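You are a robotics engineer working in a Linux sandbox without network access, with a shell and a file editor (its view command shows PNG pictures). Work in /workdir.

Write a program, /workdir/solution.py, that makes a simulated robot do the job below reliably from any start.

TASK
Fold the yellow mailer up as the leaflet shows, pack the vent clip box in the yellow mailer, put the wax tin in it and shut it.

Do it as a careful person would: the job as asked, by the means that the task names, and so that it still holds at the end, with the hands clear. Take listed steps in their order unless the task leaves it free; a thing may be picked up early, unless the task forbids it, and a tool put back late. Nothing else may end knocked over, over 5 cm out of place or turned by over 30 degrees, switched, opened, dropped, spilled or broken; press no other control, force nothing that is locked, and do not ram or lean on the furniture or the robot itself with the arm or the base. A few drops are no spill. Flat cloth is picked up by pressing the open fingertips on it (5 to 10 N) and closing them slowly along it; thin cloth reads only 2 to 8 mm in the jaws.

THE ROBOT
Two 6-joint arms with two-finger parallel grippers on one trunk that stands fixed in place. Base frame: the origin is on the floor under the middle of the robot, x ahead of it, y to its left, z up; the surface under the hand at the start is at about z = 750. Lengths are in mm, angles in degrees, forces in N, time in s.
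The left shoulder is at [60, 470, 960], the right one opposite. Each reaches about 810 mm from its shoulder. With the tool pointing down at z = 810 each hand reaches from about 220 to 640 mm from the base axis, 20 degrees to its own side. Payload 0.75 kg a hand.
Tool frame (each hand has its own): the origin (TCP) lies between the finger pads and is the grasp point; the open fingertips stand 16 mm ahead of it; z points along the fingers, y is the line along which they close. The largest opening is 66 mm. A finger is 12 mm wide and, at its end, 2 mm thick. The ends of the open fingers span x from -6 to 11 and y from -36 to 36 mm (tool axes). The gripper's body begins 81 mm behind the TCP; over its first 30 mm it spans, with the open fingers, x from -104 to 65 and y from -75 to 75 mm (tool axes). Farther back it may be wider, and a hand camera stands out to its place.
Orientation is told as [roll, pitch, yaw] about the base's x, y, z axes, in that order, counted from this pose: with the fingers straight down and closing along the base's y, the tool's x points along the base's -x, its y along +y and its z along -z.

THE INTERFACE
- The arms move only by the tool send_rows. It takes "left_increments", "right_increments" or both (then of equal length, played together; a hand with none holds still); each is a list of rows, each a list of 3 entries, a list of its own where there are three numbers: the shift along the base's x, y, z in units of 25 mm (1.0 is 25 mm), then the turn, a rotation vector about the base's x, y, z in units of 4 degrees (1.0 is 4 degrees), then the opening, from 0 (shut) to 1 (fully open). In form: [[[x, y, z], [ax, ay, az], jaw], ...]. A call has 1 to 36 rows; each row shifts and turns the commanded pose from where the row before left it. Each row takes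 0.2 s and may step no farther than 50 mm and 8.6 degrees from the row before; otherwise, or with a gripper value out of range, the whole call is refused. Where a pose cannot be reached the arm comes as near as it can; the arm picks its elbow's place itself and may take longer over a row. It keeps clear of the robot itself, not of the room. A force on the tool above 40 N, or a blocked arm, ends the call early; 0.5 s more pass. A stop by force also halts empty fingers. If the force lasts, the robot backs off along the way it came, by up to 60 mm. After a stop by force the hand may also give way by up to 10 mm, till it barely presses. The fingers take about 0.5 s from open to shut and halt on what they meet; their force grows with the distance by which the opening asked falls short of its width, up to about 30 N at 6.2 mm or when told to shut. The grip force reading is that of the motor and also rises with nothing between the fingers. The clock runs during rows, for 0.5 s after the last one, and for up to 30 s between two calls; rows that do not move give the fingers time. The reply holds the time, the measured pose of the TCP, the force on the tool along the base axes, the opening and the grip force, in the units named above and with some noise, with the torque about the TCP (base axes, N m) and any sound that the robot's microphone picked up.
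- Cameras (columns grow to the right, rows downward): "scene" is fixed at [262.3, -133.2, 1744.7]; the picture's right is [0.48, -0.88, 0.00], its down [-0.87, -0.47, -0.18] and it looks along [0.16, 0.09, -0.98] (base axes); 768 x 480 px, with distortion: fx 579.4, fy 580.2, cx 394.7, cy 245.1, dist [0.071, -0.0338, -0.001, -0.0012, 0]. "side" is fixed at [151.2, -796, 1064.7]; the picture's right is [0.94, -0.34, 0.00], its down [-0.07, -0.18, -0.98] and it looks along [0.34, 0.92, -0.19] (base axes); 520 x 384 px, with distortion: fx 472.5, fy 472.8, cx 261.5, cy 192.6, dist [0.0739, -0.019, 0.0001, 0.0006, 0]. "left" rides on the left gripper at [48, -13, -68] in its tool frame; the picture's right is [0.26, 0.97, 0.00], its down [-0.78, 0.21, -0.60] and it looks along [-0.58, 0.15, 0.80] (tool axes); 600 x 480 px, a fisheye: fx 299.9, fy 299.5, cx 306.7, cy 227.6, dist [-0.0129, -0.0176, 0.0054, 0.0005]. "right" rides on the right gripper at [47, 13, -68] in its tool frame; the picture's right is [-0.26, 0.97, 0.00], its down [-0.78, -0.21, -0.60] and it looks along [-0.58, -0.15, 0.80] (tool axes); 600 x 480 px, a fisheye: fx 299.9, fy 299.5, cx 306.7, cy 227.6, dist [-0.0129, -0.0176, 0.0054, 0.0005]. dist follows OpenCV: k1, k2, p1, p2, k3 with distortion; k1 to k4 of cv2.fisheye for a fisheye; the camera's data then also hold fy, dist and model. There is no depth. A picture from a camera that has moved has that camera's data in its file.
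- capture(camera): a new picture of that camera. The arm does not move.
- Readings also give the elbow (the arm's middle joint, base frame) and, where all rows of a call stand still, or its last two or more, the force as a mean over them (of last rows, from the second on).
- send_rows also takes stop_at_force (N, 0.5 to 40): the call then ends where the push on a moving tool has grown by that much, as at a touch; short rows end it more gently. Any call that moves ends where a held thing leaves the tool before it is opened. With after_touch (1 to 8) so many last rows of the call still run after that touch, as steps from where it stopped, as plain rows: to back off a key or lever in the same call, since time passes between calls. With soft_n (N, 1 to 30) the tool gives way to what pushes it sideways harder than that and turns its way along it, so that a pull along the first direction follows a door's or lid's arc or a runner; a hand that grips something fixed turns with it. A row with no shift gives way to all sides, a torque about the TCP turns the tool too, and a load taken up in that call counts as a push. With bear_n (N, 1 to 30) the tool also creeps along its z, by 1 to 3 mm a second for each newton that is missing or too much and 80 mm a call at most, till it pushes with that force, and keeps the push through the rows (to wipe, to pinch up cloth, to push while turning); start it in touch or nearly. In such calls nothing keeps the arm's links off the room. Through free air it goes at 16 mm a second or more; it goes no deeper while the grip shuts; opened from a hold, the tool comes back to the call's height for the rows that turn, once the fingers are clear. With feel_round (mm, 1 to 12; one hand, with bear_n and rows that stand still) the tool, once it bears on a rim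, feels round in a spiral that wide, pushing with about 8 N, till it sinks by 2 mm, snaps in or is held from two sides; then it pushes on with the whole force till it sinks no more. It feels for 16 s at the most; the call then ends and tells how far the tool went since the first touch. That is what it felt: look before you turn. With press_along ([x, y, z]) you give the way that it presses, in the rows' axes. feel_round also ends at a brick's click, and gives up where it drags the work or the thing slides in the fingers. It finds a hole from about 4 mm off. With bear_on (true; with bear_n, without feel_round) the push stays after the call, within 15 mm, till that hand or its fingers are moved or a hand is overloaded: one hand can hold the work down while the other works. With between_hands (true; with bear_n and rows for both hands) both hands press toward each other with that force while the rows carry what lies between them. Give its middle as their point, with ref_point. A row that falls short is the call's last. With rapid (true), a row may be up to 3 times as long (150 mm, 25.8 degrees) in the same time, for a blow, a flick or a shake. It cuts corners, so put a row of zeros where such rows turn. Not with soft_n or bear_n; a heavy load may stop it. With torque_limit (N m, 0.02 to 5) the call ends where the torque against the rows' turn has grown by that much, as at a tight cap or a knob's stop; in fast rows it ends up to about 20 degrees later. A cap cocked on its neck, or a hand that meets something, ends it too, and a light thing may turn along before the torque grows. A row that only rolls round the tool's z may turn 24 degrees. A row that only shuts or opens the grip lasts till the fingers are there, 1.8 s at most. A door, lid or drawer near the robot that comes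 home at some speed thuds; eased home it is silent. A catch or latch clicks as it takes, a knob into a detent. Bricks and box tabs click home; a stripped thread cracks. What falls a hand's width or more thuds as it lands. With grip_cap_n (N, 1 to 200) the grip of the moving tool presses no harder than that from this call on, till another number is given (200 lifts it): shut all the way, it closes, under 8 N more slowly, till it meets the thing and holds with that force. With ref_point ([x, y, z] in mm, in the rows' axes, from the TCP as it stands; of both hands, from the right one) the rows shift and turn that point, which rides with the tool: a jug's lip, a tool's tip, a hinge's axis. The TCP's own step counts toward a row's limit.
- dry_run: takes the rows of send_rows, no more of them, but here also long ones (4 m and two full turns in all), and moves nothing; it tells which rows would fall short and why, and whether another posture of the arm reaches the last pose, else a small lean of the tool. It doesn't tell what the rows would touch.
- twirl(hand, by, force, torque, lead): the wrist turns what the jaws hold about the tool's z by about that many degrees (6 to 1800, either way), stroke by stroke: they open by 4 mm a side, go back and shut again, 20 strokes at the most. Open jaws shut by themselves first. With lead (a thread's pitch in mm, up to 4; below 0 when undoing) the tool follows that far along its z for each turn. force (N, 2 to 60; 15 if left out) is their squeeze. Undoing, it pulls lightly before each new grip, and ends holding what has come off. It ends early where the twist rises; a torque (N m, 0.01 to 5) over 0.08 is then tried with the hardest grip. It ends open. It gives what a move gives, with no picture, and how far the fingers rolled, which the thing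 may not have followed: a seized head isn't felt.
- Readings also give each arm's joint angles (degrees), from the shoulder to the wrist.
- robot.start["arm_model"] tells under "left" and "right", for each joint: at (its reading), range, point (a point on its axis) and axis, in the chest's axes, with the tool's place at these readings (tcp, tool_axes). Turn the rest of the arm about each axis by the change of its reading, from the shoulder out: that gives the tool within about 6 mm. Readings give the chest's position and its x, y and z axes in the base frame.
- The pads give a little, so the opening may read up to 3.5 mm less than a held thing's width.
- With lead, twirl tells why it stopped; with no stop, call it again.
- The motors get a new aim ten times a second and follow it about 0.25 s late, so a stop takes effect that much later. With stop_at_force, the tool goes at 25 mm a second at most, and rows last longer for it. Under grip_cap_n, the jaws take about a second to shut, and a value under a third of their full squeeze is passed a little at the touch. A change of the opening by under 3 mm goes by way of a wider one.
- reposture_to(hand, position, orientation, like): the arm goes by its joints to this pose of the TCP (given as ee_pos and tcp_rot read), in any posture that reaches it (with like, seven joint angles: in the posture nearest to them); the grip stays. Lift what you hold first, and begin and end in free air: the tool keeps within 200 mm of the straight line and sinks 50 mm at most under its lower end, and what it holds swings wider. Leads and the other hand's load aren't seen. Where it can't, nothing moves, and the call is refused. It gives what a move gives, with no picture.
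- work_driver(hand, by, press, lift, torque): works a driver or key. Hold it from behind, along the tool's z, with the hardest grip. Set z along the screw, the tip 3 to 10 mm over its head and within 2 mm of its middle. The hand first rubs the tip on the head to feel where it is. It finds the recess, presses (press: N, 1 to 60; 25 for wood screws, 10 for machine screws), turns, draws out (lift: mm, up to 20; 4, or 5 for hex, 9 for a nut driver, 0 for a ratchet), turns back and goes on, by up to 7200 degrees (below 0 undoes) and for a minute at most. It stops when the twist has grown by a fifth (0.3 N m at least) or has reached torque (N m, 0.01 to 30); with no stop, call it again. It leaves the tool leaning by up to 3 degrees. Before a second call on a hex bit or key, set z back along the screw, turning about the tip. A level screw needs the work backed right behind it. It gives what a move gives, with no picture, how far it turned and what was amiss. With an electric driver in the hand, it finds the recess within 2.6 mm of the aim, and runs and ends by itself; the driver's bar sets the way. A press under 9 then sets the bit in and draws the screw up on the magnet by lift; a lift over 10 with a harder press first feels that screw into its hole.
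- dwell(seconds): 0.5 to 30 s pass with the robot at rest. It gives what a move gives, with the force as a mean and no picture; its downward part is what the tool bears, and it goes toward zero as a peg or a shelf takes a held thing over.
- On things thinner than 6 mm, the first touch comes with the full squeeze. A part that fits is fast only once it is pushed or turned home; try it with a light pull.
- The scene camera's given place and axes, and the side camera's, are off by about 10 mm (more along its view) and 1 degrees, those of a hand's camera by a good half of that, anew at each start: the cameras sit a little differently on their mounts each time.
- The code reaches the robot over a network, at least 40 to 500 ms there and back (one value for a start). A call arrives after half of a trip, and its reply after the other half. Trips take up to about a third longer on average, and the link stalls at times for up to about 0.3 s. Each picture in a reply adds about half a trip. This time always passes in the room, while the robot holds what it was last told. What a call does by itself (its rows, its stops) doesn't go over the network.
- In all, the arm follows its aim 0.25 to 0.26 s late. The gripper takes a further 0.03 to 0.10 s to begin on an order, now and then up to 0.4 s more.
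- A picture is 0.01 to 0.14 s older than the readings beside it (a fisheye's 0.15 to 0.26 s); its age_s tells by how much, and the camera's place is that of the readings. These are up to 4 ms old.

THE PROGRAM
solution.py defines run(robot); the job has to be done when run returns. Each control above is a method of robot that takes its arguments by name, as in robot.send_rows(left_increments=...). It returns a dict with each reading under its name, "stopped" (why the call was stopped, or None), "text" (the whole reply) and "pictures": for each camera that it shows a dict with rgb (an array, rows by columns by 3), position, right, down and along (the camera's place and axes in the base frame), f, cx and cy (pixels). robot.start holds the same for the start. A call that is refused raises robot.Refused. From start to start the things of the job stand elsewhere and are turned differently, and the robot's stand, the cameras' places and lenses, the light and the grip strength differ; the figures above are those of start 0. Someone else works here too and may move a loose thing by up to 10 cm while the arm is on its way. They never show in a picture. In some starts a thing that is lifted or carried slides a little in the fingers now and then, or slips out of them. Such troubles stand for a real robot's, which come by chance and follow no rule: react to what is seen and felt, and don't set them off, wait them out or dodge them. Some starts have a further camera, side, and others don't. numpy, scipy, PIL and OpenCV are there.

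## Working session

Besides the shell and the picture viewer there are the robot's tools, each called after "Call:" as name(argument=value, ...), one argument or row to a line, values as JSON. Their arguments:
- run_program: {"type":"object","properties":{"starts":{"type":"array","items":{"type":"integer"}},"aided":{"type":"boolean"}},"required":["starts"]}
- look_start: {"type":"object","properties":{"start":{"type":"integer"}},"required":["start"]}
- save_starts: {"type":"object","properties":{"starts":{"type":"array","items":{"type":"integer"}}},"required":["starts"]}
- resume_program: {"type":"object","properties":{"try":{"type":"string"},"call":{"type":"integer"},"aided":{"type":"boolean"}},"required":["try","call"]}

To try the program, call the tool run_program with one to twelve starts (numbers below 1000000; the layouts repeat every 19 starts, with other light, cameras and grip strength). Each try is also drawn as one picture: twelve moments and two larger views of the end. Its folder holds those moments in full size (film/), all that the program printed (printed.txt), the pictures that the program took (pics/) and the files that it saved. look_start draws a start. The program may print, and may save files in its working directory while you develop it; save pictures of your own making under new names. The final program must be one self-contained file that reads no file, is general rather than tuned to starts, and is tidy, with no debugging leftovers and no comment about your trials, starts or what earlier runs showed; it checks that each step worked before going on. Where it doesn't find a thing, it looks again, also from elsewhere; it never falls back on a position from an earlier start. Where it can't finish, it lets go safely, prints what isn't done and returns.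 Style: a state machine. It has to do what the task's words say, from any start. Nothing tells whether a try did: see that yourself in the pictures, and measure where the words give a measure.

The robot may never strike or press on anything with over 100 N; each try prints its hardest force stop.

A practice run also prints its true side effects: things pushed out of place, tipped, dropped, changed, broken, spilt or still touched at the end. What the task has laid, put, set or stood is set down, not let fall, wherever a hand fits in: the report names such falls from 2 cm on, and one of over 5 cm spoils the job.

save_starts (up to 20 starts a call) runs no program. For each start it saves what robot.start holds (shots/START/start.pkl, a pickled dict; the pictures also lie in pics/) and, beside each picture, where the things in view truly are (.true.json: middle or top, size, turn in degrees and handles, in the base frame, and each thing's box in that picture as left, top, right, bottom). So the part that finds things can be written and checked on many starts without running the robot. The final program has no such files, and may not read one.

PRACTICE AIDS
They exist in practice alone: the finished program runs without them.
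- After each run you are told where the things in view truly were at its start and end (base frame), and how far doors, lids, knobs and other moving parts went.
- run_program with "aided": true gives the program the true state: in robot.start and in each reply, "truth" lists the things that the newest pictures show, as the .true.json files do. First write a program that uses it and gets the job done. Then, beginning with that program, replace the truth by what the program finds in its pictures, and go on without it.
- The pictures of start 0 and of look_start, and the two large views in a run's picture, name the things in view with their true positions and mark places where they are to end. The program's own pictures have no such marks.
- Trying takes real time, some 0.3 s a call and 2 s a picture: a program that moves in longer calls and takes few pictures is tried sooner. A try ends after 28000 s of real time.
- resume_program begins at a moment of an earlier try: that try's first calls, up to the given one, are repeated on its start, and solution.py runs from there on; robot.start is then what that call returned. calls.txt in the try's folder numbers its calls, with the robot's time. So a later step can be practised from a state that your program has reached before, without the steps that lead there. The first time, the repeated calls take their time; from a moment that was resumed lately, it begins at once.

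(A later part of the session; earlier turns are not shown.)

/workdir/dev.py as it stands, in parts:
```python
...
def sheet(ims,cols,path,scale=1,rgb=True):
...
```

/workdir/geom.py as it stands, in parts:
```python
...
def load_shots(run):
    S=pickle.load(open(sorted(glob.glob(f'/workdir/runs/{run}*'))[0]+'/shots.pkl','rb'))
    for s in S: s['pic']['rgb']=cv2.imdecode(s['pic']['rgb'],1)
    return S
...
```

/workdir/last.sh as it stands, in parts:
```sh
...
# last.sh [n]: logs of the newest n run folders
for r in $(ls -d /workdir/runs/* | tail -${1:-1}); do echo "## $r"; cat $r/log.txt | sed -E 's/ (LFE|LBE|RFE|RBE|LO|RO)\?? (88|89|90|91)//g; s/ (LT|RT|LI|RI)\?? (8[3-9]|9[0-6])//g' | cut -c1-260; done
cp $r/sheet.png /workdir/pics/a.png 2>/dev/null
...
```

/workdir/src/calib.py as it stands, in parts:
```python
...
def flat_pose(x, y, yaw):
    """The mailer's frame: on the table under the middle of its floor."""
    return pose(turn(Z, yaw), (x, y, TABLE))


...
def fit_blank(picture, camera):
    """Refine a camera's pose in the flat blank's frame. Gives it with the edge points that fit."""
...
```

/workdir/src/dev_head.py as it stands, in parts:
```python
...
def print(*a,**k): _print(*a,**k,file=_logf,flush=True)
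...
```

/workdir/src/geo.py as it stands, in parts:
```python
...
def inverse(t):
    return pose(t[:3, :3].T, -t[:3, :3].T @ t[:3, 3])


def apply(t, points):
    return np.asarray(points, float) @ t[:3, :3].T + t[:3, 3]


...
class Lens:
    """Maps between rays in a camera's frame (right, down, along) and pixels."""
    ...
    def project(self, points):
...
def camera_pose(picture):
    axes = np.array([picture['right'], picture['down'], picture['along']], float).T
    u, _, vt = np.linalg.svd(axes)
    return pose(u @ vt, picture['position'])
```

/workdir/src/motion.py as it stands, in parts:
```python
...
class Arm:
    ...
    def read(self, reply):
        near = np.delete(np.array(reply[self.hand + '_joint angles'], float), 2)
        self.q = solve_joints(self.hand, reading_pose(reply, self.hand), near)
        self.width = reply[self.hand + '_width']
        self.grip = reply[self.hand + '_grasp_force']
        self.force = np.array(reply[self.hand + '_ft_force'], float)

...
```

View /workdir/pics/a.png

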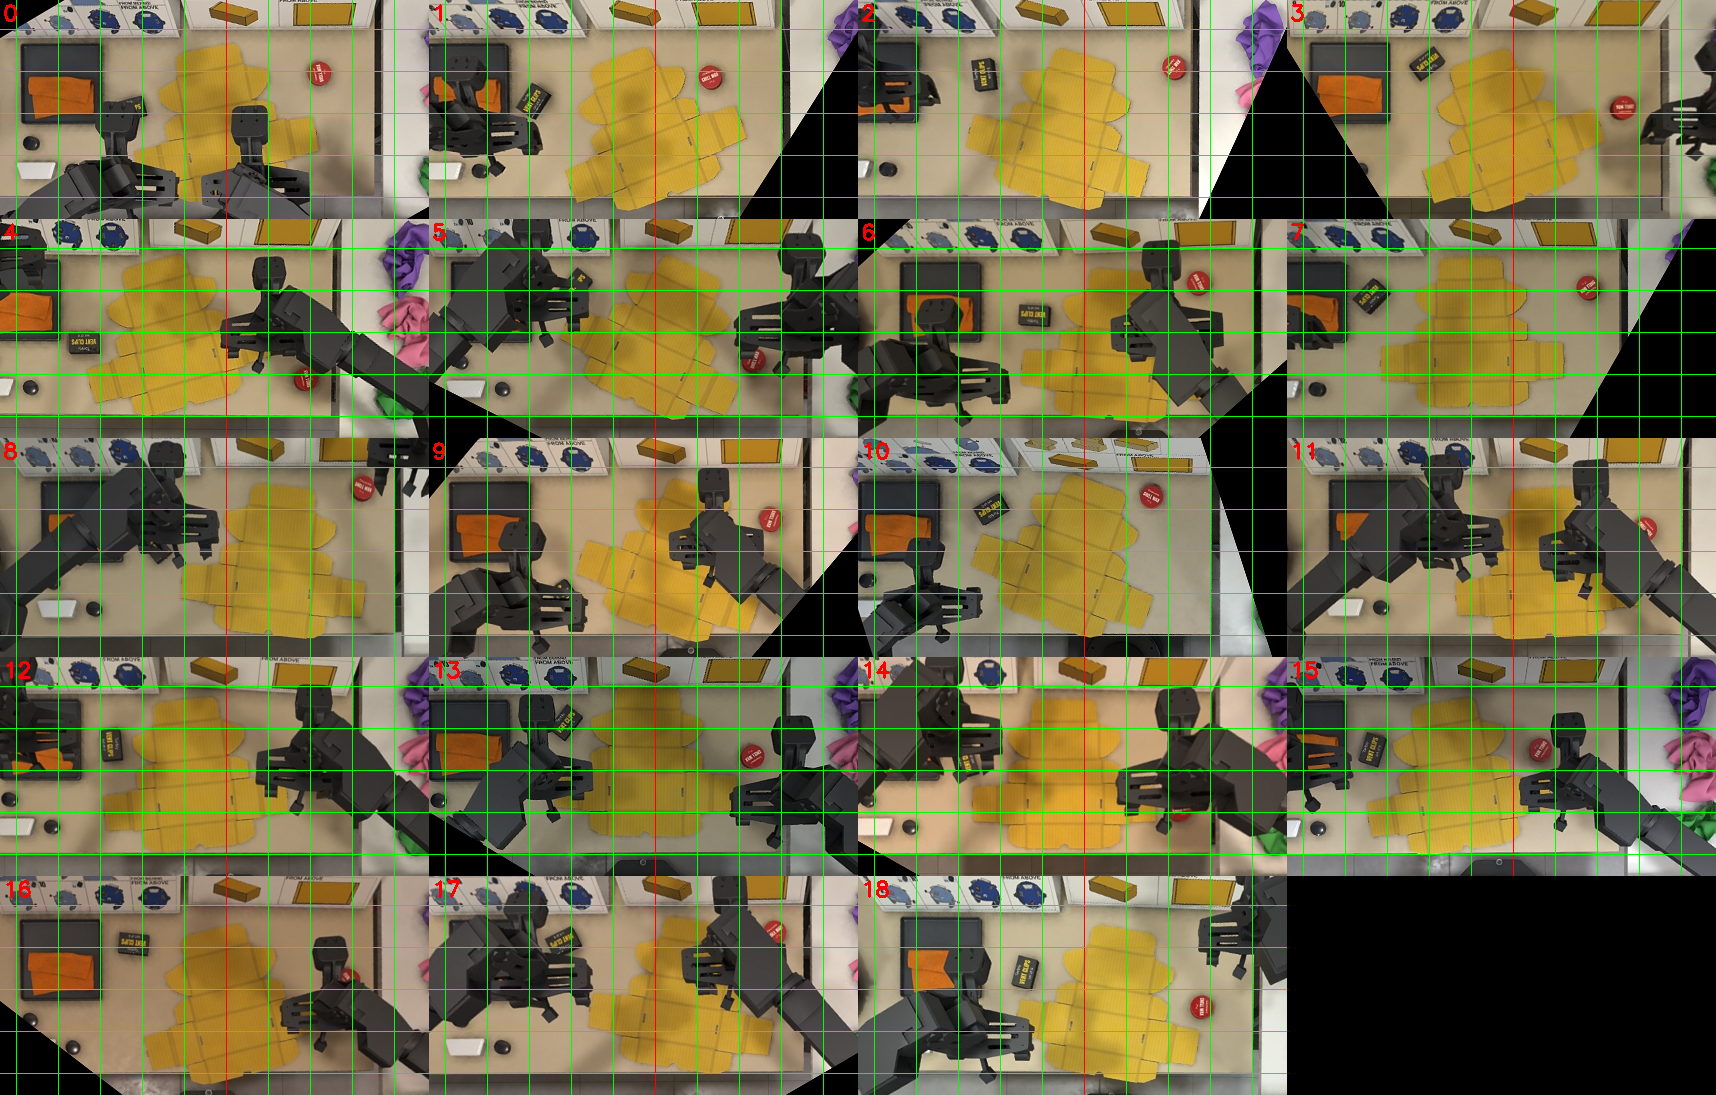

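```bash
cd /workdir && for r in 017 024 025 027 036 038 039 041 043 044 048 049; do echo "## $r"; grep -v '^   !' runs/${r}*/log.txt | sed -E 's/ (LFE|LBE|RFE|RBE|LO|RO)\?? (88|89|90|91)//g; s/ (LT|RT|LI|RI)\?? (8[3-9]|9[0-6])//g' | cut -c1-150; done; cat exp15.py; tail -5 runs/049*/calls.txt; ls runs/049*
```

```text
## 017
blank [386.  36.   0.] 0.9726013541221619 342
fingers 0.9777777777777777 [ 47.7 -12.1 -69.8]
fingers 0.9638888888888889 [ 42.2  12.1 -57.5]
[0.5 1.4 1.  0.6 1.  0.5] [369.2  51.2 750. ] [0.  0.  0.6]
left [-1.  -0.1 -0.1  1.4  1.8 -0. ] [ 47.4 -12.  -70. ]
right [ 1.1  0.   0.2 -2.1 -1.4 -2.8] [ 42.3  12.3 -57.4]
off [-0.8  1.   0. ] [0.  0.  0.6]
== state cal call 25
look       t54  M[370.1  50.2  -0.1] t0 
press      t71 [ 30.5 111.1   6. ] F[-7  6 12] w66 M[370.6  50.6  -0.2] t0 
press      t71 [  32.  -110.6    5.7] F[-9 -9 15] w66 M[370.6  50.6  -0.2] t0 
dragged    t76 [16.4 69.   6.1] F[-3  9 11] w66 M[355.7   9.5  -1.1] t0 
look       t79  M[353.    7.4  -0.7] t0 
press      t85 [ 28.7 110.5   5.8] F[-5  6 15] w66 M[353.6   7.7  -0.5] t0 
press      t85 [  30.2 -109.8    5.4] F[-8 -9 16] w66 M[353.6   7.7  -0.5] t0 
dragged    t90 [ 25.8 106.6   6.4] F[ 7 -2  1] w66 M[351.1   3.9  -0.4] t0 
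placed     t93  M[348.9   2.9  -0. ] t0 
== state placed call 48
## 024
start      t0  M[348.7   2.6   0.2] t0 
front up   t110 [-63.1 -31.8  46.4] F[-8 -8  0] w66 M[351.3   1.1   0.6] t0 F 68
b1         t113  M[351.4   1.    0.7] t0 F 34
tilted     t134 [ 51.1 -39.9 124.9] F[-6 -6  2] w66 M[388.2   3.1   0.5] t78 F 54 B 78
b2         t140  M[361.6   6.3   0.5] t41 F 34 B 40
== state b2 call 69
laid       t149  M[346.    6.4   0.4] t0 F 34 B 39 LT 2
== state laid call 73
f60        t156 [-73.5  30.7  40.3] F[-2  2 -8] w66 M[346.3   6.3   0.4] t1 F 56 B 39 LT 2
f100       t160 [-42.9  31.3  49.2] F[-10 -12   0] w66 M[347.6   6.3   1. ] t2 F 95 B 39 LFE -3 LO 2 LT 3
f140       t164 [-13.6  31.4  34.7] F[-12 -14   8] w66 M[348.2   5.7   1.1] t0 F 136 B 39 LFE -2 LT 3 RFE -2
b3         t176  M[348.5   5.8   0.9] t0 F 81 B 39 LT 3
== state b3 call 86
entry      t188 [119.9 -85.   46.3] F[-11  -8   4] w0 M[348.7   6.9   1.2] t3 F? 81 B 54 LO 3 LT 3 RW -80
b70        t192 [ 82.2 -79.9  66.8] F[-9 -8  4] w0 M[348.5   6.7   1. ] t3 F? 81 B 79 LBE -2 LO 3 LT 3 RW -90
b100       t196 [ 50.3 -71.   57.7] F[15  3 -2] w0 M[347.6   5.6   0.6] t0 F? 81 B 96 LT 3 RW -140
b140       t200 [ 41.6 -72.2  52.9] F[16  0 11] w0 M[343.6   5.7  -0.9] t0 F? 81 B 104 LID -12 LT 3 RW -140
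b4         t213  M[343.4   5.6  -1.1] t0 F 81 B? 104 LID? -12 LT 3 RW -84
== state b4 call 106
## 025
laid       t148  M[345.8   6.6  -0.4] t0 F 34 B 39
== state laid call 73
f140       t158 [-13.8  29.3  31.8] F[-12 -15   8] w66 M[348.3   6.2   0.4] t0 F 139 B 39 LFE -5 LI 2 RFE -5
b3         t170  M[348.7   6.2   0.5] t0 F 83 B 39 LI 2
== state b3 call 79
entry      t177 [181.3 -56.8  73.6] F[-11  -6   5] w0 M[348.7   6.    0.4] t0 F? 83 B 39 LI 2
b70        t182 [ 88.3 -60.9 103.4] F[-13  -7   3] w0 M[348.4   5.9   0.2] t0 F? 83 B 68 LID 4 RW 2
b105       t186 [ 35.9 -58.   53.7] F[14  8  0] w0 M[347.7   6.    0.1] t0 F? 83 B 103 LID 2 LI 2
b140       t190 [  9.1 -57.   38.7] F[8 5 3] w0 M[347.4   6.    0.1] t0 F? 83 B 136 LID 2 LBE -2 RBE -2
b4         t204  M[347.6   5.9  -0. ] t0 F? 83 B? 136 LID? 2
== state b4 call 94
## 027
start      t0  M[346.    5.8  -0.4] F? 82 B? 79
front ear  t217 [-27.8 -64.8  18.5] F[-2 -5  3] w0 M[346.4   6.   -0.2] F 76 B 79 RFE 143
rfe        t228  M[346.4   5.9  -0.2] F? 75 B? 80 RFE 85
back ear   t238 [ 28.9 -67.7  20.5] F[-6 -5  4] w0 M[346.5   5.9  -0.2] F 76 B 70 RFE 85 RBE 142
rbe        t249  M[346.7   6.   -0.2] F? 76 B? 70 RFE 85 RBE 85
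front ear  t266 [-30.4  64.   21.9] F[-4  5  4] w0 M[347.3   6.2  -0.1] F 74 B 70 LFE 148 RFE 85 RBE 85
lfe        t277  M[347.3   6.3  -0.1] F? 74 B? 71 RFE 85 RBE 85
back ear   t286 [31.4 66.6 24.1] F[-5  6  4] w0 M[347.1   6.5  -0.1   2.2   1.3   0.2] F? 74 B 71 LBE 144 RFE 85 RBE 85
lbe        t298  M[347.8   6.6  -0.4] F? 74 B? 71 LBE 86 RFE 85 RBE 85
== state ears call 126
## 036
start      t0  M[347.8   6.5  -0.3] F? 72 B? 71 LFE 87 LBE 86 RFE 85 RBE 85
lifted     t317 [-13.  235.8   8. ] F[-4  2  4] w0.0 g26 M[345.3   4.6  -0.3  30.4  -0.1  10.1] F 62 B 71 LFE 87 LBE 86 RFE 85 RBE 85
under      t322 [ -8.5 202.9   8.9] F[-3  4  4] w0.0 g26 M[347.8   2.   -0.8] F 72 B 70 LFE 87 LBE 86 LO 8 LT 6 LI 5 RFE 85 RBE 85
free       t327  M[347.5  -2.6  -0.5   3.4   2.    0.2] F 72 B? 71 LFE 87 LBE 86 LO 4 LT 3 LI 3 RFE 85 RBE 85
== state under call 142
over       t334 [  0.4 -75.9  67.5] F[-5 -4  3] w42.7 g0 M[347.6  -2.7  -0.6   3.5   2.    0.1] F 72 B 70 LFE? 87 LBE? 86 LO 4 LT 3 LI 3 RFE 85 RBE 85
clamped    t339 [ -1.  -64.7  46.5] F[-5 -5 20] w3.6 g0 M[347.9  -2.7  -0.7] F 92 B 92 LFE? 87 LBE? 86 LO 7 LT 5 LI 4 RFE 100 RBE 101
52 14      t345 [ -9.9 139.5  95.4] F[ 0  2 -6] w10.3 g0 M[348.4  -3.4  -0.9] F 93 B 92 LBE? 86 LO 57 LT 14 LI 7 RFE 102 RBE 103
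84 36      t349 [-10.4  54.5  86.7] F[-6  6  4] w53.9 g0 M[351.9 -30.6   5.5] F 82 B 85 LT 17 LI 9 RFE 143 RBE 99 RW 14
90 72      t353 [-5.1 49.  28.9] F[-4  6  4] w40.3 g0 M[349.9 -20.8   4.3] F 80 B 81 LI 69 RFE 134 RBE 82 RW? 14
in         t358 [-0.5 88.  21.2] F[  3 -11  -5] w12.7 g0 M[344.5  -3.4   2.8] F 80 B? 78 LT 70 LI 107 RFE 112 RBE 68 RW 10
down       t362 [ 1.5 89.1 20.1] F[-9 11 33] w8.3 g22 M[344.9  -2.4   1.9] F 80 B? 77 LT 73 LI 107 RFE 110 RBE 67 RW 10
== state down call 159
rolled     t366  M[344.6  -2.    2.3] F 79 B? 78 LT 72 LI 107 RFE 110 RBE 67 RW 10
== state roll1 call 162
## 038
start      t0  M[348.6  -3.   -1.    3.8   2.    0.9] F 72 B? 71 LFE 87 LBE 86 LO 4 LT 3 LI 3 RFE 85 RBE 85
over       t337 [ -2.4 -75.4  67.4] F[0 0 4] w42.5 g0 M[348.8  -3.4  -1.1   3.6   1.9   0.5] F 72 B 70 LFE? 87 LBE? 86 LO 4 LT 3 LI 3 RFE 85 RBE 85
clamped    t343 [ -0.8 -63.1  49.7] F[5 4 4] w13.4 g0 M[349.2  -3.4  -1.2] F 87 B 87 LFE? 87 LBE? 86 LO 7 LT 5 LI 4 RFE 103 RBE 104
== state clamped call 151
52 14      t348 [-10.3 138.8  96. ] F[ 2  1 -6] w10.3 g0 M[349.5  -4.6  -1.6] F 87 B 87 LFE 87 LBE? 86 LO 57 LT 12 LI 7 RFE 103 RBE 105
84 36      t353 [-6.3 55.3 85.8] F[-4  8  4] w54.4 g0 M[350.2  -4.8  -1.9] F 87 B 87 LT 48 LI 12 RFE 103 RBE 104
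90 72      t357 [-3.7 51.2 30.9] F[-4  6  4] w39.8 g0 M[351.2  -8.7  -2.2] F 87 B 88 LT 99 LI 40 RFE 106 RBE 108
in         t361 [-2.4 83.2 25.6] F[-1  1 -1] w12.0 g0 M[351.2  -9.4  -1.9] F 87 B 88 LT 80 LI 100 RFE 107 RBE 108
down       t365 [-1.5 82.7 24. ] F[-1 -2 32] w8.7 g22 M[351.4  -9.3  -2.1] F 87 B 88 RFE 106 RBE 105
== state down call 161
rolled     t369  M[351.5  -8.8  -2. ] F 87 B 88 RFE 106 RBE 105
== state roll1 call 164
## 039
start      t0  M[350.8  -9.9  -1.7] F 87 B 88 LI 97 RFE 106 RBE 105
lifted     t374 [  -4.4 -229.5   17. ] F[-4 -2  9] w0.0 g26 M[350.6  -6.9  -2.1  22.  -10.9   0.5] F 87 B 88 RFE? 106 RBE? 105
under      t380 [  -5.6 -203.1   14.4] F[-3 -4 14] w0.0 g26 M[349.8  -8.3  -1.8] F 87 B 88 RFE? 106 RBE? 105 RO 10 RT 6 RI 6
52 14      t385 [ -11.5 -143.8   90.7] F[ 0 -3 -6] w10.4 g0 M[349.3  -8.6  -2.2] F 87 B? 88 RFE 85 RBE? 105 RO 55 RT 9 RI 7
84 36      t390 [ -7.1 -59.7  80.5] F[-5 -8  4] w54.1 g0 M[349.4  -8.7  -2.2] F? 87 B? 88 RT 50 RI 12
90 72      t394 [ -5.6 -55.8  25.4] F[-2 -6  4] w40.1 g0 M[349.6  -8.8  -2.2] F 87 B? 87 RT 99 RI 46
in         t398 [ -2.9 -87.5  20. ] F[ 0  1 -1] w15.1 g0 M[349.4  -8.9  -2.2] F? 87 B? 87 RT 80 RI 100
down       t402 [ -2.  -87.4  19.2] F[-4  1 27] w8.5 g21 M[350.   -8.7  -1.9] F? 87 B? 87 RI 98
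== state down2 call 178
rolled     t410  M[360.4 -12.9  -2.1] F? 88 B? 88
== state roll2 call 183
## 041
start      t0  M[357.1 -13.   -2.4] F? 87 B? 87
pick [  30.8   30.2  109.   -24.2   31.3 -113.5] [  62.5   42.2   77.1  -18.4   53.7 -109.2]
over       t432 [101.4 299.4  41.6] F[-6  5  3] w65.5 g0 M[357.1 -13.   -2.4] F 87 B? 87
held       t437 [101.8 298.    6.9] F[ 3 -2  6] w44.2 g33 M[357.2 -13.   -2.4] F 87 B? 87
above      t446 [ 2.6 30.6 86.1] F[-6  9  0] w44.2 g33 M[357.3 -12.9  -2.4] F 87 B 88
put        t453 [ 2.  31.3  8.9] F[ 0 -1  3] w51.1 g0 M[357.1 -12.9  -2.5] F 87 B 88
packed     t458  M[357.1 -13.   -2.5] F? 87 B? 87
pick [  45.2   21.6  126.4  -32.1   23.  -106.1] [  61.8   39.5   82.2  -19.4   52.1 -105.2]
over       t476 [   4.6 -227.5   41.2] F[-5 -3  2] w65.7 g0 M[357.1 -13.   -2.5] F? 87 B? 87
held       t481 [   5.6 -226.4    6.4] F[1 1 2] w0.0 g25 M[357.  -13.   -2.5] F? 87 B? 87
above      t493 [  1.6 -25.2  85.9] F[-3 -8  1] w0.0 g25 M[357.1 -13.1  -2.5] F 87 B 88
put        t503 [  3.7 -26.   10.6] F[-4 -7  1] w59.8 g0 M[357.1 -12.1  -2.6] F 87 B 88
packed     t508  M[357.1 -12.3  -2.5] F? 87 B? 87
[361.0, 25.0, 761.0] -3.0 [419.0, -205.0, 758.0]
== state packed call 227
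behind     t530 [  71.9 -109.9  111. ] F[-10  -4   3] w10.2 g0 M[357.5 -12.9  -2.8] F 87 B 88
w90        t534 [ 56.4 -92.7 113.8] F[11 -1 -6] w41.3 g0 M[356.1 -12.9  -3.7] F 87 B? 91 LID 5 LW -4 RW 13
w152       t537 [ 47.7 -58.7 113.1] F[ 8  3 -4] w16.2 g0 M[349.  -15.1  -8. ] F? 87 B 91 LID 3 RW 7
wing       t549  M[341.2 -17.3 -12.3] F 87 B 91 RW 4
== state wing1 call 241
## 043
start      t0  M[357.5 -10.   -2.9] F? 87 B? 87
lid        t522 [ 49.8  24.3 131.7] F[  9 -11   8] w1.9 g33 M[356.5  -8.5  -2.8] F 87 B 88
behind     t535 [  72.3 -110.3  111.8] F[13  5 -5] w10.6 g0 M[356.5  -7.8  -2.8] F? 87 B 88
w30        t538 [  46.8 -110.8  110.8] F[13  3 -5] w14.0 g0 M[354.7  -6.7  -4. ] F? 88 B 88 RW 17
w90        t541 [ 40.5 -82.5 110.9] F[ 9  1 -4] w42.3 g0 M[353.8  -5.3  -4.7] F? 88 B 88 RW 80
w152       t544 [ 43.1 -57.  110. ] F[ 7  2 -5] w17.7 g0 M[355.9  -4.3  -3.2] F? 86 B 88 RW 148
wing       t556  M[355.7  -4.1  -3.3] F? 87 B 88 RW 87
== state wing1 call 247
## 044
start      t0  M[355.8  -4.2  -3.3] F? 87 B 88 RW 87
left       t565  M[356.1  -5.1  -3.1] F? 88 B? 87 RW 87
lid        t577 [ 52.6 -22.1 133. ] F[-4 -2 14] w1.8 g33 M[356.3  -5.2  -3. ] F 87 B 88 RW 87
behind     t585 [ 70.8 110.7 111.1] F[-13   6   3] w9.6 g0 M[356.3  -5.3  -3. ] F? 88 B 87 RW 87
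w152       t592 [ 46.3  55.5 109.1] F[ 9 -5 -7] w10.3 g3 M[354.5  -6.1  -1.7   1.5   0.1   2.2] F? 86 B 87 LID 3 LW 165 RW 87
wing       t603  M[354.4  -5.5  -1.5] F? 87 B 87 LW 96 RW 87
== state wing2 call 265
left       t610  M[355.5  -5.   -2.2] F? 87 B? 87 LW 96 RW 87
strip      t622 [-15.   97.4  58.5] F[-1  2 27] w45.1 g0 M[355.5  -5.1  -2.2] F 87 B 87 LW 96 RW 87
== state strip call 275
behind     t629 [ 69.6   6.  195.1] F[-14 -11  -2] w0.2 g25 M[355.5  -5.4  -2.2] F 87 B 87 LW 96 RW 87
35 10      t636 [-17.6   3.4 169.8] F[12 11  0] w0.2 g26 M[355.4  -5.8  -2.6] F 87 B 91 LID 30 TUCK 3 LW 96 RW 87
55 25      t641 [-54.7   6.1 129.2] F[ 8 11  0] w0.2 g26 M[355.3  -5.8  -2.7] F 87 B 91 LID 56 TUCK 3 LW 96 RW 88
62 45      t645 [-64.6   5.6 100.9] F[1 3 5] w0.2 g26 M[355.3  -6.   -2.7] F 87 B 91 LID 70 TUCK 3 LW 96 RW 88
58 70      t648 [-51.2   1.   91.9] F[-3 -5  3] w0.2 g26 M[355.3  -6.1  -2.7] F 87 B 91 LID 73 TUCK 2 LW 96 RW 89
50 95      t651 [-31.6   2.3  98.4] F[-5 -8  2] w0.2 g25 M[355.7  -6.   -2.5] F 87 B 88 LID 67 LW 96 RW 88
48 115     t654 [-4.9 -5.3 98.9] F[-3 -9  1] w0.2 g25 M[355.7  -6.1  -2.5] F 87 B 88 LID 59 LW 96 RW 88
60 112     t657 [-9.8 -4.3 87.2] F[2 1 6] w0.2 g26 M[355.7  -6.   -2.6] F 87 B 91 LID 68 LW 96 RW 88
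67 106     t660 [-13.3  -4.2  78. ] F[ 1 -1  5] w0.2 g26 M[355.7  -6.1  -2.5] F 87 B 91 LID 76 LW 96 RW 89
== state tucked call 303
## 048
start      t0  M[354.5  -6.4  -1.7] F? 87 B 87 LW 95 RW 87
t40        t614 [ 30.5 -21.9 160.7] F[ 0  3 16] w1.9 g33 M[355.8  -7.3  -1.9] F? 86 B 87 LID 11 TUCK 38 LW 95 RW 87
t85        t619 [ 26.7 -21.1 149.9] F[-2 -1 15] w1.9 g33 M[356.6  -7.1  -2.3   1.2  -0.    1.7] F 87 B 87 LID 11 TUCK 84 LW 95 RW 87
creased    t631 [ -9.  -42.  236.5] F[ 1  0 -6] w23.9 g0 M[353.2 -10.2  -2.9] F 87 B? 87 TUCK 48 LW 95 RW 87
== state creased call 280
f80        t644 [ 24.1 -13.  139.4] F[2 4 2] w56.1 g0 M[350.7 -12.9  -3.4] F 87 B 89 LID 12 TUCK 93 LW 95 RW 87
14 120     t649 [ 20.4 -14.1 112.1] F[-3 -2  4] w39.2 g0 M[345.3 -13.2  -3.4] F 87 B 90 LID 4 TUCK 136 LW 95 RW 87
47 120     t654 [ -8.7 -10.9  93.1] F[ 6  8 -1] w40.8 g17 M[320.6  -9.5  -4.1] F 87 B 91 LID 7 TUCK 125 LW 95 RW 87
56 118     t658 [-16.4  -9.2  85. ] F[3 4 1] w39.7 g0 M[298.8  -6.1  -3.6] F 87 B 91 LID 5 TUCK 85 LW 95 RW 87
64 113     t662 [-18.3 -10.4  73.9] F[2 2 5] w43.0 g1 M[294.6  -3.2  -2.2] F 87 B 91 LID 10 TUCK 96 LW 95 RW 87
== state tucked call 297
74         t666 [-39.6 -12.3  68. ] F[1 3 4] w62.3 g0 M[292.3  -3.7  -0.7] F 87 B 91 TUCK 89 LW 95 RW 87
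home       t670 [-25.2 -14.   62.1] F[ 3 -2 24] w62.3 g0 M[292.4  -3.6  -0.6   1.2  -0.    1.5] F 87 B 91 LID 4 TUCK 102 LW 95 RW 87
== state home call 303
off        t683 [-39.9  -9.2  94.4] F[ 0  0 -6] w62.3 g0 M[292.7  -2.5  -0.4] F 87 B 91 TUCK 78 LW 95 RW 87
later      t705 [-39.9  -9.2  94.4] F[ 0  0 -6] w62.3 g0 M[292.7  -2.5  -0.4] F 87 B 91 TUCK 78 LW 95 RW 87
## 049
start      t0  M[353.4 -10.   -2.9] F 87 B? 88 TUCK 48 LW 95 RW 87
f80        t646 [ 34.3 -12.  151.2] F[ 9 10  6] w36.4 g1 M[351.4 -11.3  -3.6] F? 87 B 89 LID 10 TUCK 74 LW 95 RW 87
[ 30.5  -6.7 148.8]
12 118     t650 [ 27.5 -11.3 132.8] F[1 1 2] w23.5 g1 M[345.6 -11.3  -4.2] F 87 B 90 TUCK 129 LW 95 RW 87
[ 23.3  -6.7 135.2] 23.00011604939051
25 118     t654 [  8.6 -11.1 126.8] F[ 8 10  6] w23.0 g2 M[345.7 -11.3  -4.2] F 87 B 91 LID 15 TUCK 130 LW 95 RW 87
[  7.1  -6.6 127.8] 23.00011604939049
47 118     t658 [-15.3  -9.8 110.1] F[3 4 3] w23.7 g4 M[345.6 -11.3  -4.2] F 87 B 91 LID 38 TUCK 128 LW 95 RW 88
[-15.1  -6.6 107.8] 23.00011604939051
58 118     t662 [-23.4  -8.4  99.3] F[2 3 6] w23.6 g3 M[346.3 -10.3  -4.3] F 87 B 91 LID 50 TUCK 128 LW 95 RW 88
[-22.9  -6.6  95.2] 23.000116049390464
72 112     t666 [-31.9  -9.3  73.4] F[1 0 5] w23.8 g6 M[351.5 -11.9  -3.7] F 87 B 91 LID 75 TUCK 118 LW 95 RW 89
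[-30.2  -6.6  77.4] 24.565480622108556
== state tucked call 302
80         t670 [-46.7 -15.6  61.2] F[-4 -7  3] w45.8 g0 M[356.1 -14.5  -2. ] F 85 B 91 LID 88 TUCK 91 LW 95 RW 89
home       t674 [-44.8 -12.8  54.6] F[-1 -5 16] w48.0 g2 M[359.  -12.   -1.3] F 85 B 91 LID 92 TUCK 88 LW 95 RW 89
== state home call 308
off        t687 [-48.9 -11.3  92.8] F[ 0 -1 -6] w47.3 g0 M[355.5 -14.   -2.2] F 85 B 91 LID 91 TUCK 88 LW 95 RW 89
later      t709 [-48.9 -11.3  92.8] F[ 0 -1 -6] w47.3 g0 M[355.4 -13.9  -2.2] F 85 B 91 LID 91 TUCK 88 LW 95 RW 89
def main(lab,body,L,R):
    job=lab.job
    job.lay_floor(42); lab.sync('laid','scene.'); lab.save('laid')
    job.overfold_front(); lab.sync('b3','scene.'); lab.save('b3')
    job.overfold_back(); lab.sync('b4','side','scene'); lab.save('b4')
310 687.0 s send_rows
311 687.4 s capture
312 687.9 s capture
313 709.1 s dwell
314 709.5 s capture
calls.txt
film
film.png
log.txt
moves.pkl
paths.pkl
pics
printed.txt
sheet.png
shots.pkl
solution.py
state_home.pkl
state_tucked.pkl
```

```bash
cd /workdir && cat > l3.py <<'E'
exec(open('geom.py').read())
ims=[]
for run,lab,cam in (('025','b4','scene'),('027','lbe','left'),('027','lbe','scene'),('036','free','right'),('039','rolled','left'),('039','rolled','right'),('041','packed','scene'),('044','left','left'),('049','start','right')):
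    S=[s for s in load_shots(run) if s['label']==lab and s['camera']==cam]
    s=S[-1]; im=s['pic']['rgb']
    if cam=='scene':
        c=Lens(s['pic']).project(apply(inverse(s['scene']),(370,0,780))).astype(int); im=cv2.resize(im[c[1]-120:c[1]+120,c[0]-150:c[0]+150],None,fx=2,fy=2,interpolation=cv2.INTER_CUBIC)
    ims.append(im)
sheet(ims,3,'pics/a.png',0.95)
E
python3 l3.py
```

```text
(no output)
```

View /workdir/pics/a.png

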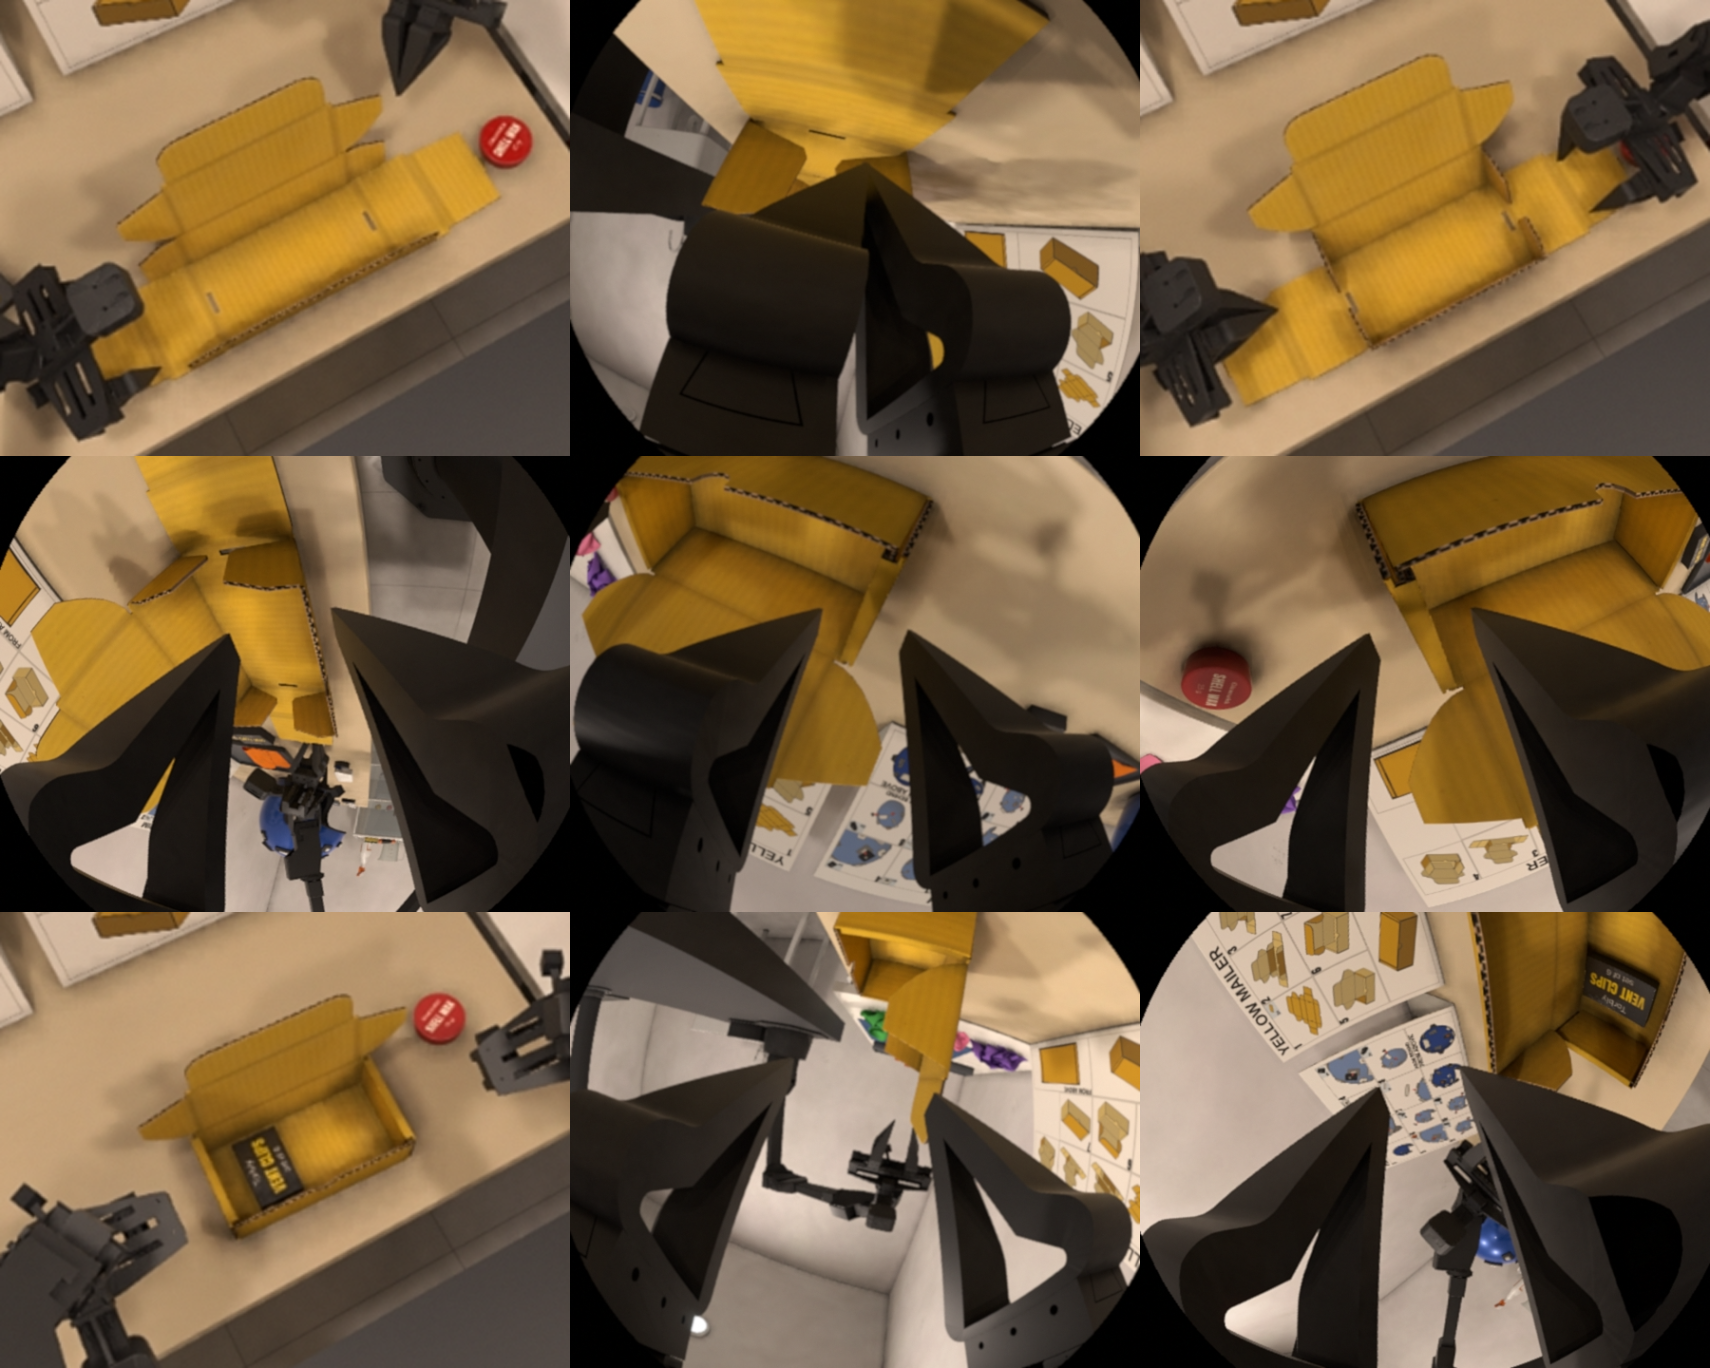

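```bash
cd /workdir && cat > l4.py <<'E'
exec(open('geom.py').read())
def feat(rgb):
    rgb=rgb.astype(np.float32); r,g,b=rgb[...,0],rgb[...,1],rgb[...,2]
    return (np.minimum(r,g)-b)/(np.maximum(r,g)+10)
for k in range(19):
    T={t['name']:t for t in (lambda j: j if isinstance(j,list) else j.get('things',j))(json.load(open(glob.glob(f'shots/{k}/pics/*scene.true.json')[0])))}
    st=pickle.load(open(f'shots/{k}/start.pkl','rb')); m=T['yellow mailer']; F=flat_pose(m['centre'][0],m['centre'][1],m['yaw']+90)
    o='%2d'%k
    for c in('scene','left','right'):
        p=st['pictures'][c]; cam,e=fit_blank(p,inverse(F)@camera_pose(p))
        if not e: o+=' | %-36s'%'-'; continue
        _,px,n=e; g=lambda d:np.median(p['rgb'][tuple(np.clip((px+n*d).round().astype(int)[:,::-1],0,(479,599 if c!='scene' else 767)).T)],0)
        a,b=g(-5),g(6); o+=' | %s %.2f %s %.2f'%(a.astype(int),feat(a),b.astype(int),feat(b))
    print(o)
ims=[]
for run,lab,cam in (('027','lbe','scene'),('036','free','right'),('039','rolled','right'),('041','packed','scene'),('044','left','left'),('049','start','right')):
    s=[s for s in load_shots(run) if s['label']==lab and s['camera']==cam][-1]; im=s['pic']['rgb']
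    f=feat(cv2.GaussianBlur(im,(0,0),.6)); im=cv2.applyColorMap(np.clip(f/0.8*255,0,255).astype(np.uint8),cv2.COLORMAP_JET)[...,::-1].copy()
    if cam=='scene':
        c=Lens(s['pic']).project(apply(inverse(s['scene']),(370,0,780))).astype(int); im=cv2.resize(im[c[1]-120:c[1]+120,c[0]-150:c[0]+150],None,fx=2,fy=2,interpolation=cv2.INTER_NEAREST)
    ims.append(im)
sheet(ims,3,'pics/a.png',0.85)
E
python3 l4.py
```

```text
 0 | [182 144  48] 0.50 [172 152 124] 0.15 | [192 156  55] 0.50 [178 161 133] 0.15 | [193 156  54] 0.50 [183 165 135] 0.15
 1 | [199 158  52] 0.51 [184 164 130] 0.18 | [243 196  67] 0.51 [225 201 160] 0.17 | -                                   
 2 | [202 163  56] 0.50 [176 160 129] 0.17 | [211 168  58] 0.50 [198 176 145] 0.15 | -                                   
 3 | [184 144  43] 0.52 [162 142 104] 0.22 | -                                    | [203 163  52] 0.52 [181 161 124] 0.19
 4 | [180 143  45] 0.52 [166 146 112] 0.19 | [157 119  33] 0.51 [148 126  93] 0.21 | [171 136  44] 0.51 [159 142 110] 0.19
 5 | [167 132  41] 0.51 [146 128 100] 0.18 | [180 136  44] 0.48 [166 141 108] 0.19 | [177 138  43] 0.51 [159 140 109] 0.18
 6 | [167 129  40] 0.50 [153 133  98] 0.21 | [223 173  57] 0.50 [200 173 132] 0.20 | [170 132  42] 0.50 [160 139 107] 0.19
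 7 | [162 132  44] 0.51 [151 139 112] 0.17 | [186 150  51] 0.51 [176 159 128] 0.17 | -                                   
 8 | [168 137  46] 0.51 [152 138 110] 0.17 | [179 147  51] 0.51 [162 149 122] 0.16 | [172 145  50] 0.52 [163 154 126] 0.16
 9 | [195 147  47] 0.49 [183 155 120] 0.18 | [215 166  55] 0.49 [185 159 122] 0.19 | [215 164  49] 0.51 [201 171 123] 0.23
10 | [161 134  48] 0.50 [155 146 124] 0.13 | [175 149  56] 0.50 [162 154 133] 0.12 | -                                   
11 | [181 143  47] 0.50 [157 137 104] 0.20 | [189 146  47] 0.50 [183 159 125] 0.18 | [189 150  49] 0.51 [177 157 123] 0.18
12 | [163 125  39] 0.50 [143 122  93] 0.19 | [149 111  34] 0.48 [140 118  89] 0.19 | [182 145  50] 0.49 [156 140 118] 0.13
13 | [126 103  33] 0.51 [123 115  95] 0.15 | [159 129  45] 0.50 [149 137 110] 0.17 | [142 118  40] 0.51 [141 134 108] 0.17
14 | [193 141  41] 0.49 [170 139 102] 0.21 | [173 129  39] 0.49 [165 138 103] 0.20 | [215 159  49] 0.49 [204 170 128] 0.20
15 | [163 132  48] 0.49 [138 127 109] 0.12 | [195 150  52] 0.48 [172 147 115] 0.18 | [177 144  51] 0.50 [154 139 113] 0.16
16 | [167 122  37] 0.48 [150 122  92] 0.19 | [148 119  40] 0.50 [155 140 116] 0.15 | [194 153  51] 0.50 [183 164 128] 0.19
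17 | [186 143  48] 0.48 [167 145 115] 0.17 | [167 140  48] 0.52 [164 154 127] 0.16 | [186 151  54] 0.50 [177 161 134] 0.14
18 | [201 167  58] 0.52 [185 173 142] 0.16 | [202 171  63] 0.51 [182 174 147] 0.14 | [206 167  60] 0.50 [193 174 145] 0.14
```

View /workdir/pics/a.png

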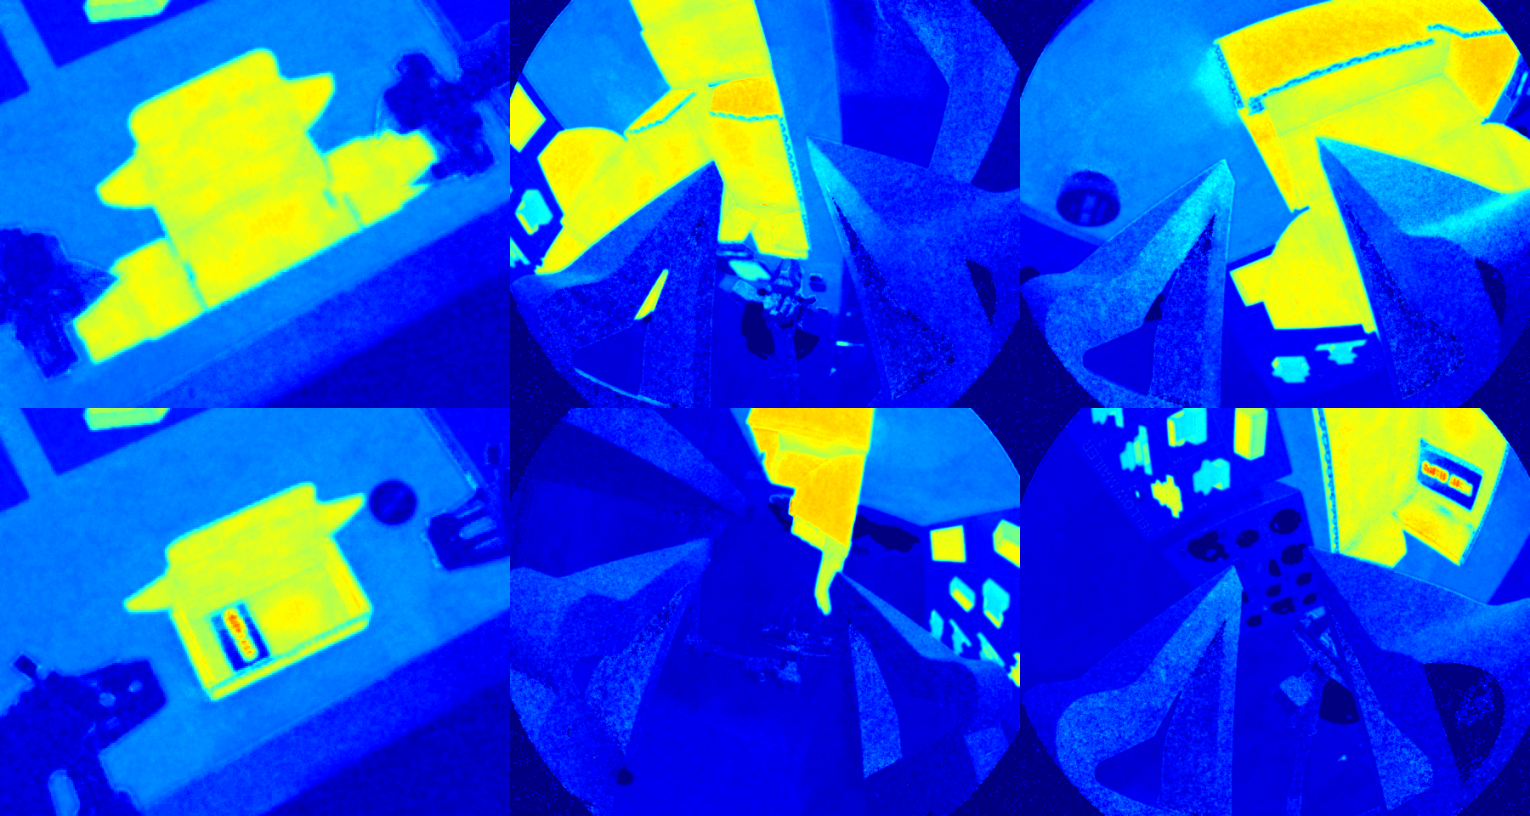

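```bash
cd /workdir && python3 - <<'E'
import json,glob
seen=set()
for k in range(19):
  for f in glob.glob(f'shots/{k}/pics/*.true.json'):
    j=json.load(open(f)); j=j if isinstance(j,list) else j.get('things',j)
    for t in j:
        if not t['name'].startswith('yellow') and (t['name'] not in seen or k in(8,7) and (k,t['name']) not in seen):
            seen.add(t['name']); seen.add((k,t['name'])); print(k,{a:b for a,b in t.items() if a not in('box',)})
E
python3 - <<'E'
exec(open('/workdir/dev.py').read())
sheet([pickle.load(open(f'/workdir/shots/{k}/start.pkl','rb'))['pictures']['side']['rgb'] for k in(8,7,3)],3,'/workdir/pics/a.png',1)
E
```

```text
0 {'name': 'vent clip box', 'centre': [459.0, 228.0, 758.0], 'size': [70.0, 46.0, 17.0], 'yaw': -75.0, 'tilt': 0, 'foot_top_z': [750.0, 767.0]}
0 {'name': 'wax tin', 'centre': [540.0, -219.0, 758.0], 'size': [54.0, 54.0, 17.0], 'yaw': 13.0, 'tilt': 0, 'foot_top_z': [750.0, 767.0]}
1 {'name': 'green cloth', 'centre': [308.0, -466.0, 769.0], 'corners': [[249.0, -430.0, 759.0], [302.0, -534.0, 780.0], [374.0, -523.0, 754.0], [339.0, -411.0, 769.0]], 'top_z': 814.0}
1 {'name': 'pink cloth', 'centre': [461.0, -488.0, 764.0], 'corners': [[377.0, -442.0, 751.0], [418.0, -574.0, 765.0], [493.0, -566.0, 777.0], [504.0, -405.0, 751.0]], 'top_z': 792.0}
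2 {'name': 'pivot cap', 'centre': [315.0, 465.0, 756.0], 'size': [34.0, 34.0, 13.0], 'yaw': -90.0, 'tilt': 0, 'foot_top_z': [750.0, 763.0]}
2 {'name': 'orange cloth', 'centre': [497.0, 490.0, 757.0], 'corners': [[439.0, 556.0, 755.0], [451.0, 416.0, 758.0], [529.0, 416.0, 762.0], [537.0, 563.0, 759.0]], 'top_z': 768.0}
3 {'name': 'blue helmet', 'centre': [446.0, 690.0, 879.0], 'size': [298.0, 283.0, 259.0], 'yaw': -90.0, 'tilt': 0, 'foot_top_z': [750.0, 1009.0]}
3 {'name': 'spoiler', 'centre': [315.0, 450.0, 758.0], 'size': [95.0, 39.0, 16.0], 'yaw': -90.0, 'tilt': 0, 'foot_top_z': [750.0, 766.0]}
7 {'name': 'vent clip box', 'centre': [533.0, 333.0, 758.0], 'size': [70.0, 46.0, 17.0], 'yaw': 135.0, 'tilt': 0, 'foot_top_z': [750.0, 767.0]}
7 {'name': 'wax tin', 'centre': [551.0, -179.0, 758.0], 'size': [54.0, 54.0, 17.0], 'yaw': 128.0, 'tilt': 0, 'foot_top_z': [750.0, 767.0]}
7 {'name': 'pink cloth', 'centre': [461.0, -438.0, 764.0], 'corners': [[377.0, -392.0, 751.0], [418.0, -524.0, 765.0], [493.0, -516.0, 777.0], [504.0, -355.0, 751.0]], 'top_z': 792.0}
7 {'name': 'green cloth', 'centre': [308.0, -416.0, 769.0], 'corners': [[249.0, -380.0, 759.0], [302.0, -484.0, 780.0], [374.0, -473.0, 754.0], [339.0, -361.0, 769.0]], 'top_z': 814.0}
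7 {'name': 'pivot cap', 'centre': [315.0, 465.0, 756.0], 'size': [34.0, 34.0, 13.0], 'yaw': -90.0, 'tilt': 0, 'foot_top_z': [750.0, 763.0]}
8 {'name': 'vent clip box', 'centre': [462.0, 168.0, 758.0], 'size': [70.0, 46.0, 17.0], 'yaw': -141.0, 'tilt': 0, 'foot_top_z': [750.0, 767.0]}
8 {'name': 'wax tin', 'centre': [591.0, -323.0, 758.0], 'size': [54.0, 54.0, 17.0], 'yaw': -115.0, 'tilt': 0, 'foot_top_z': [750.0, 767.0]}
18 {'name': 'mailer leaflet', 'centre': [715.0, -171.0, 893.0], 'size': [420.0, 145.0, 287.0], 'yaw': -92.0, 'tilt': 0, 'foot_top_z': [750.0, 1037.0]}
```

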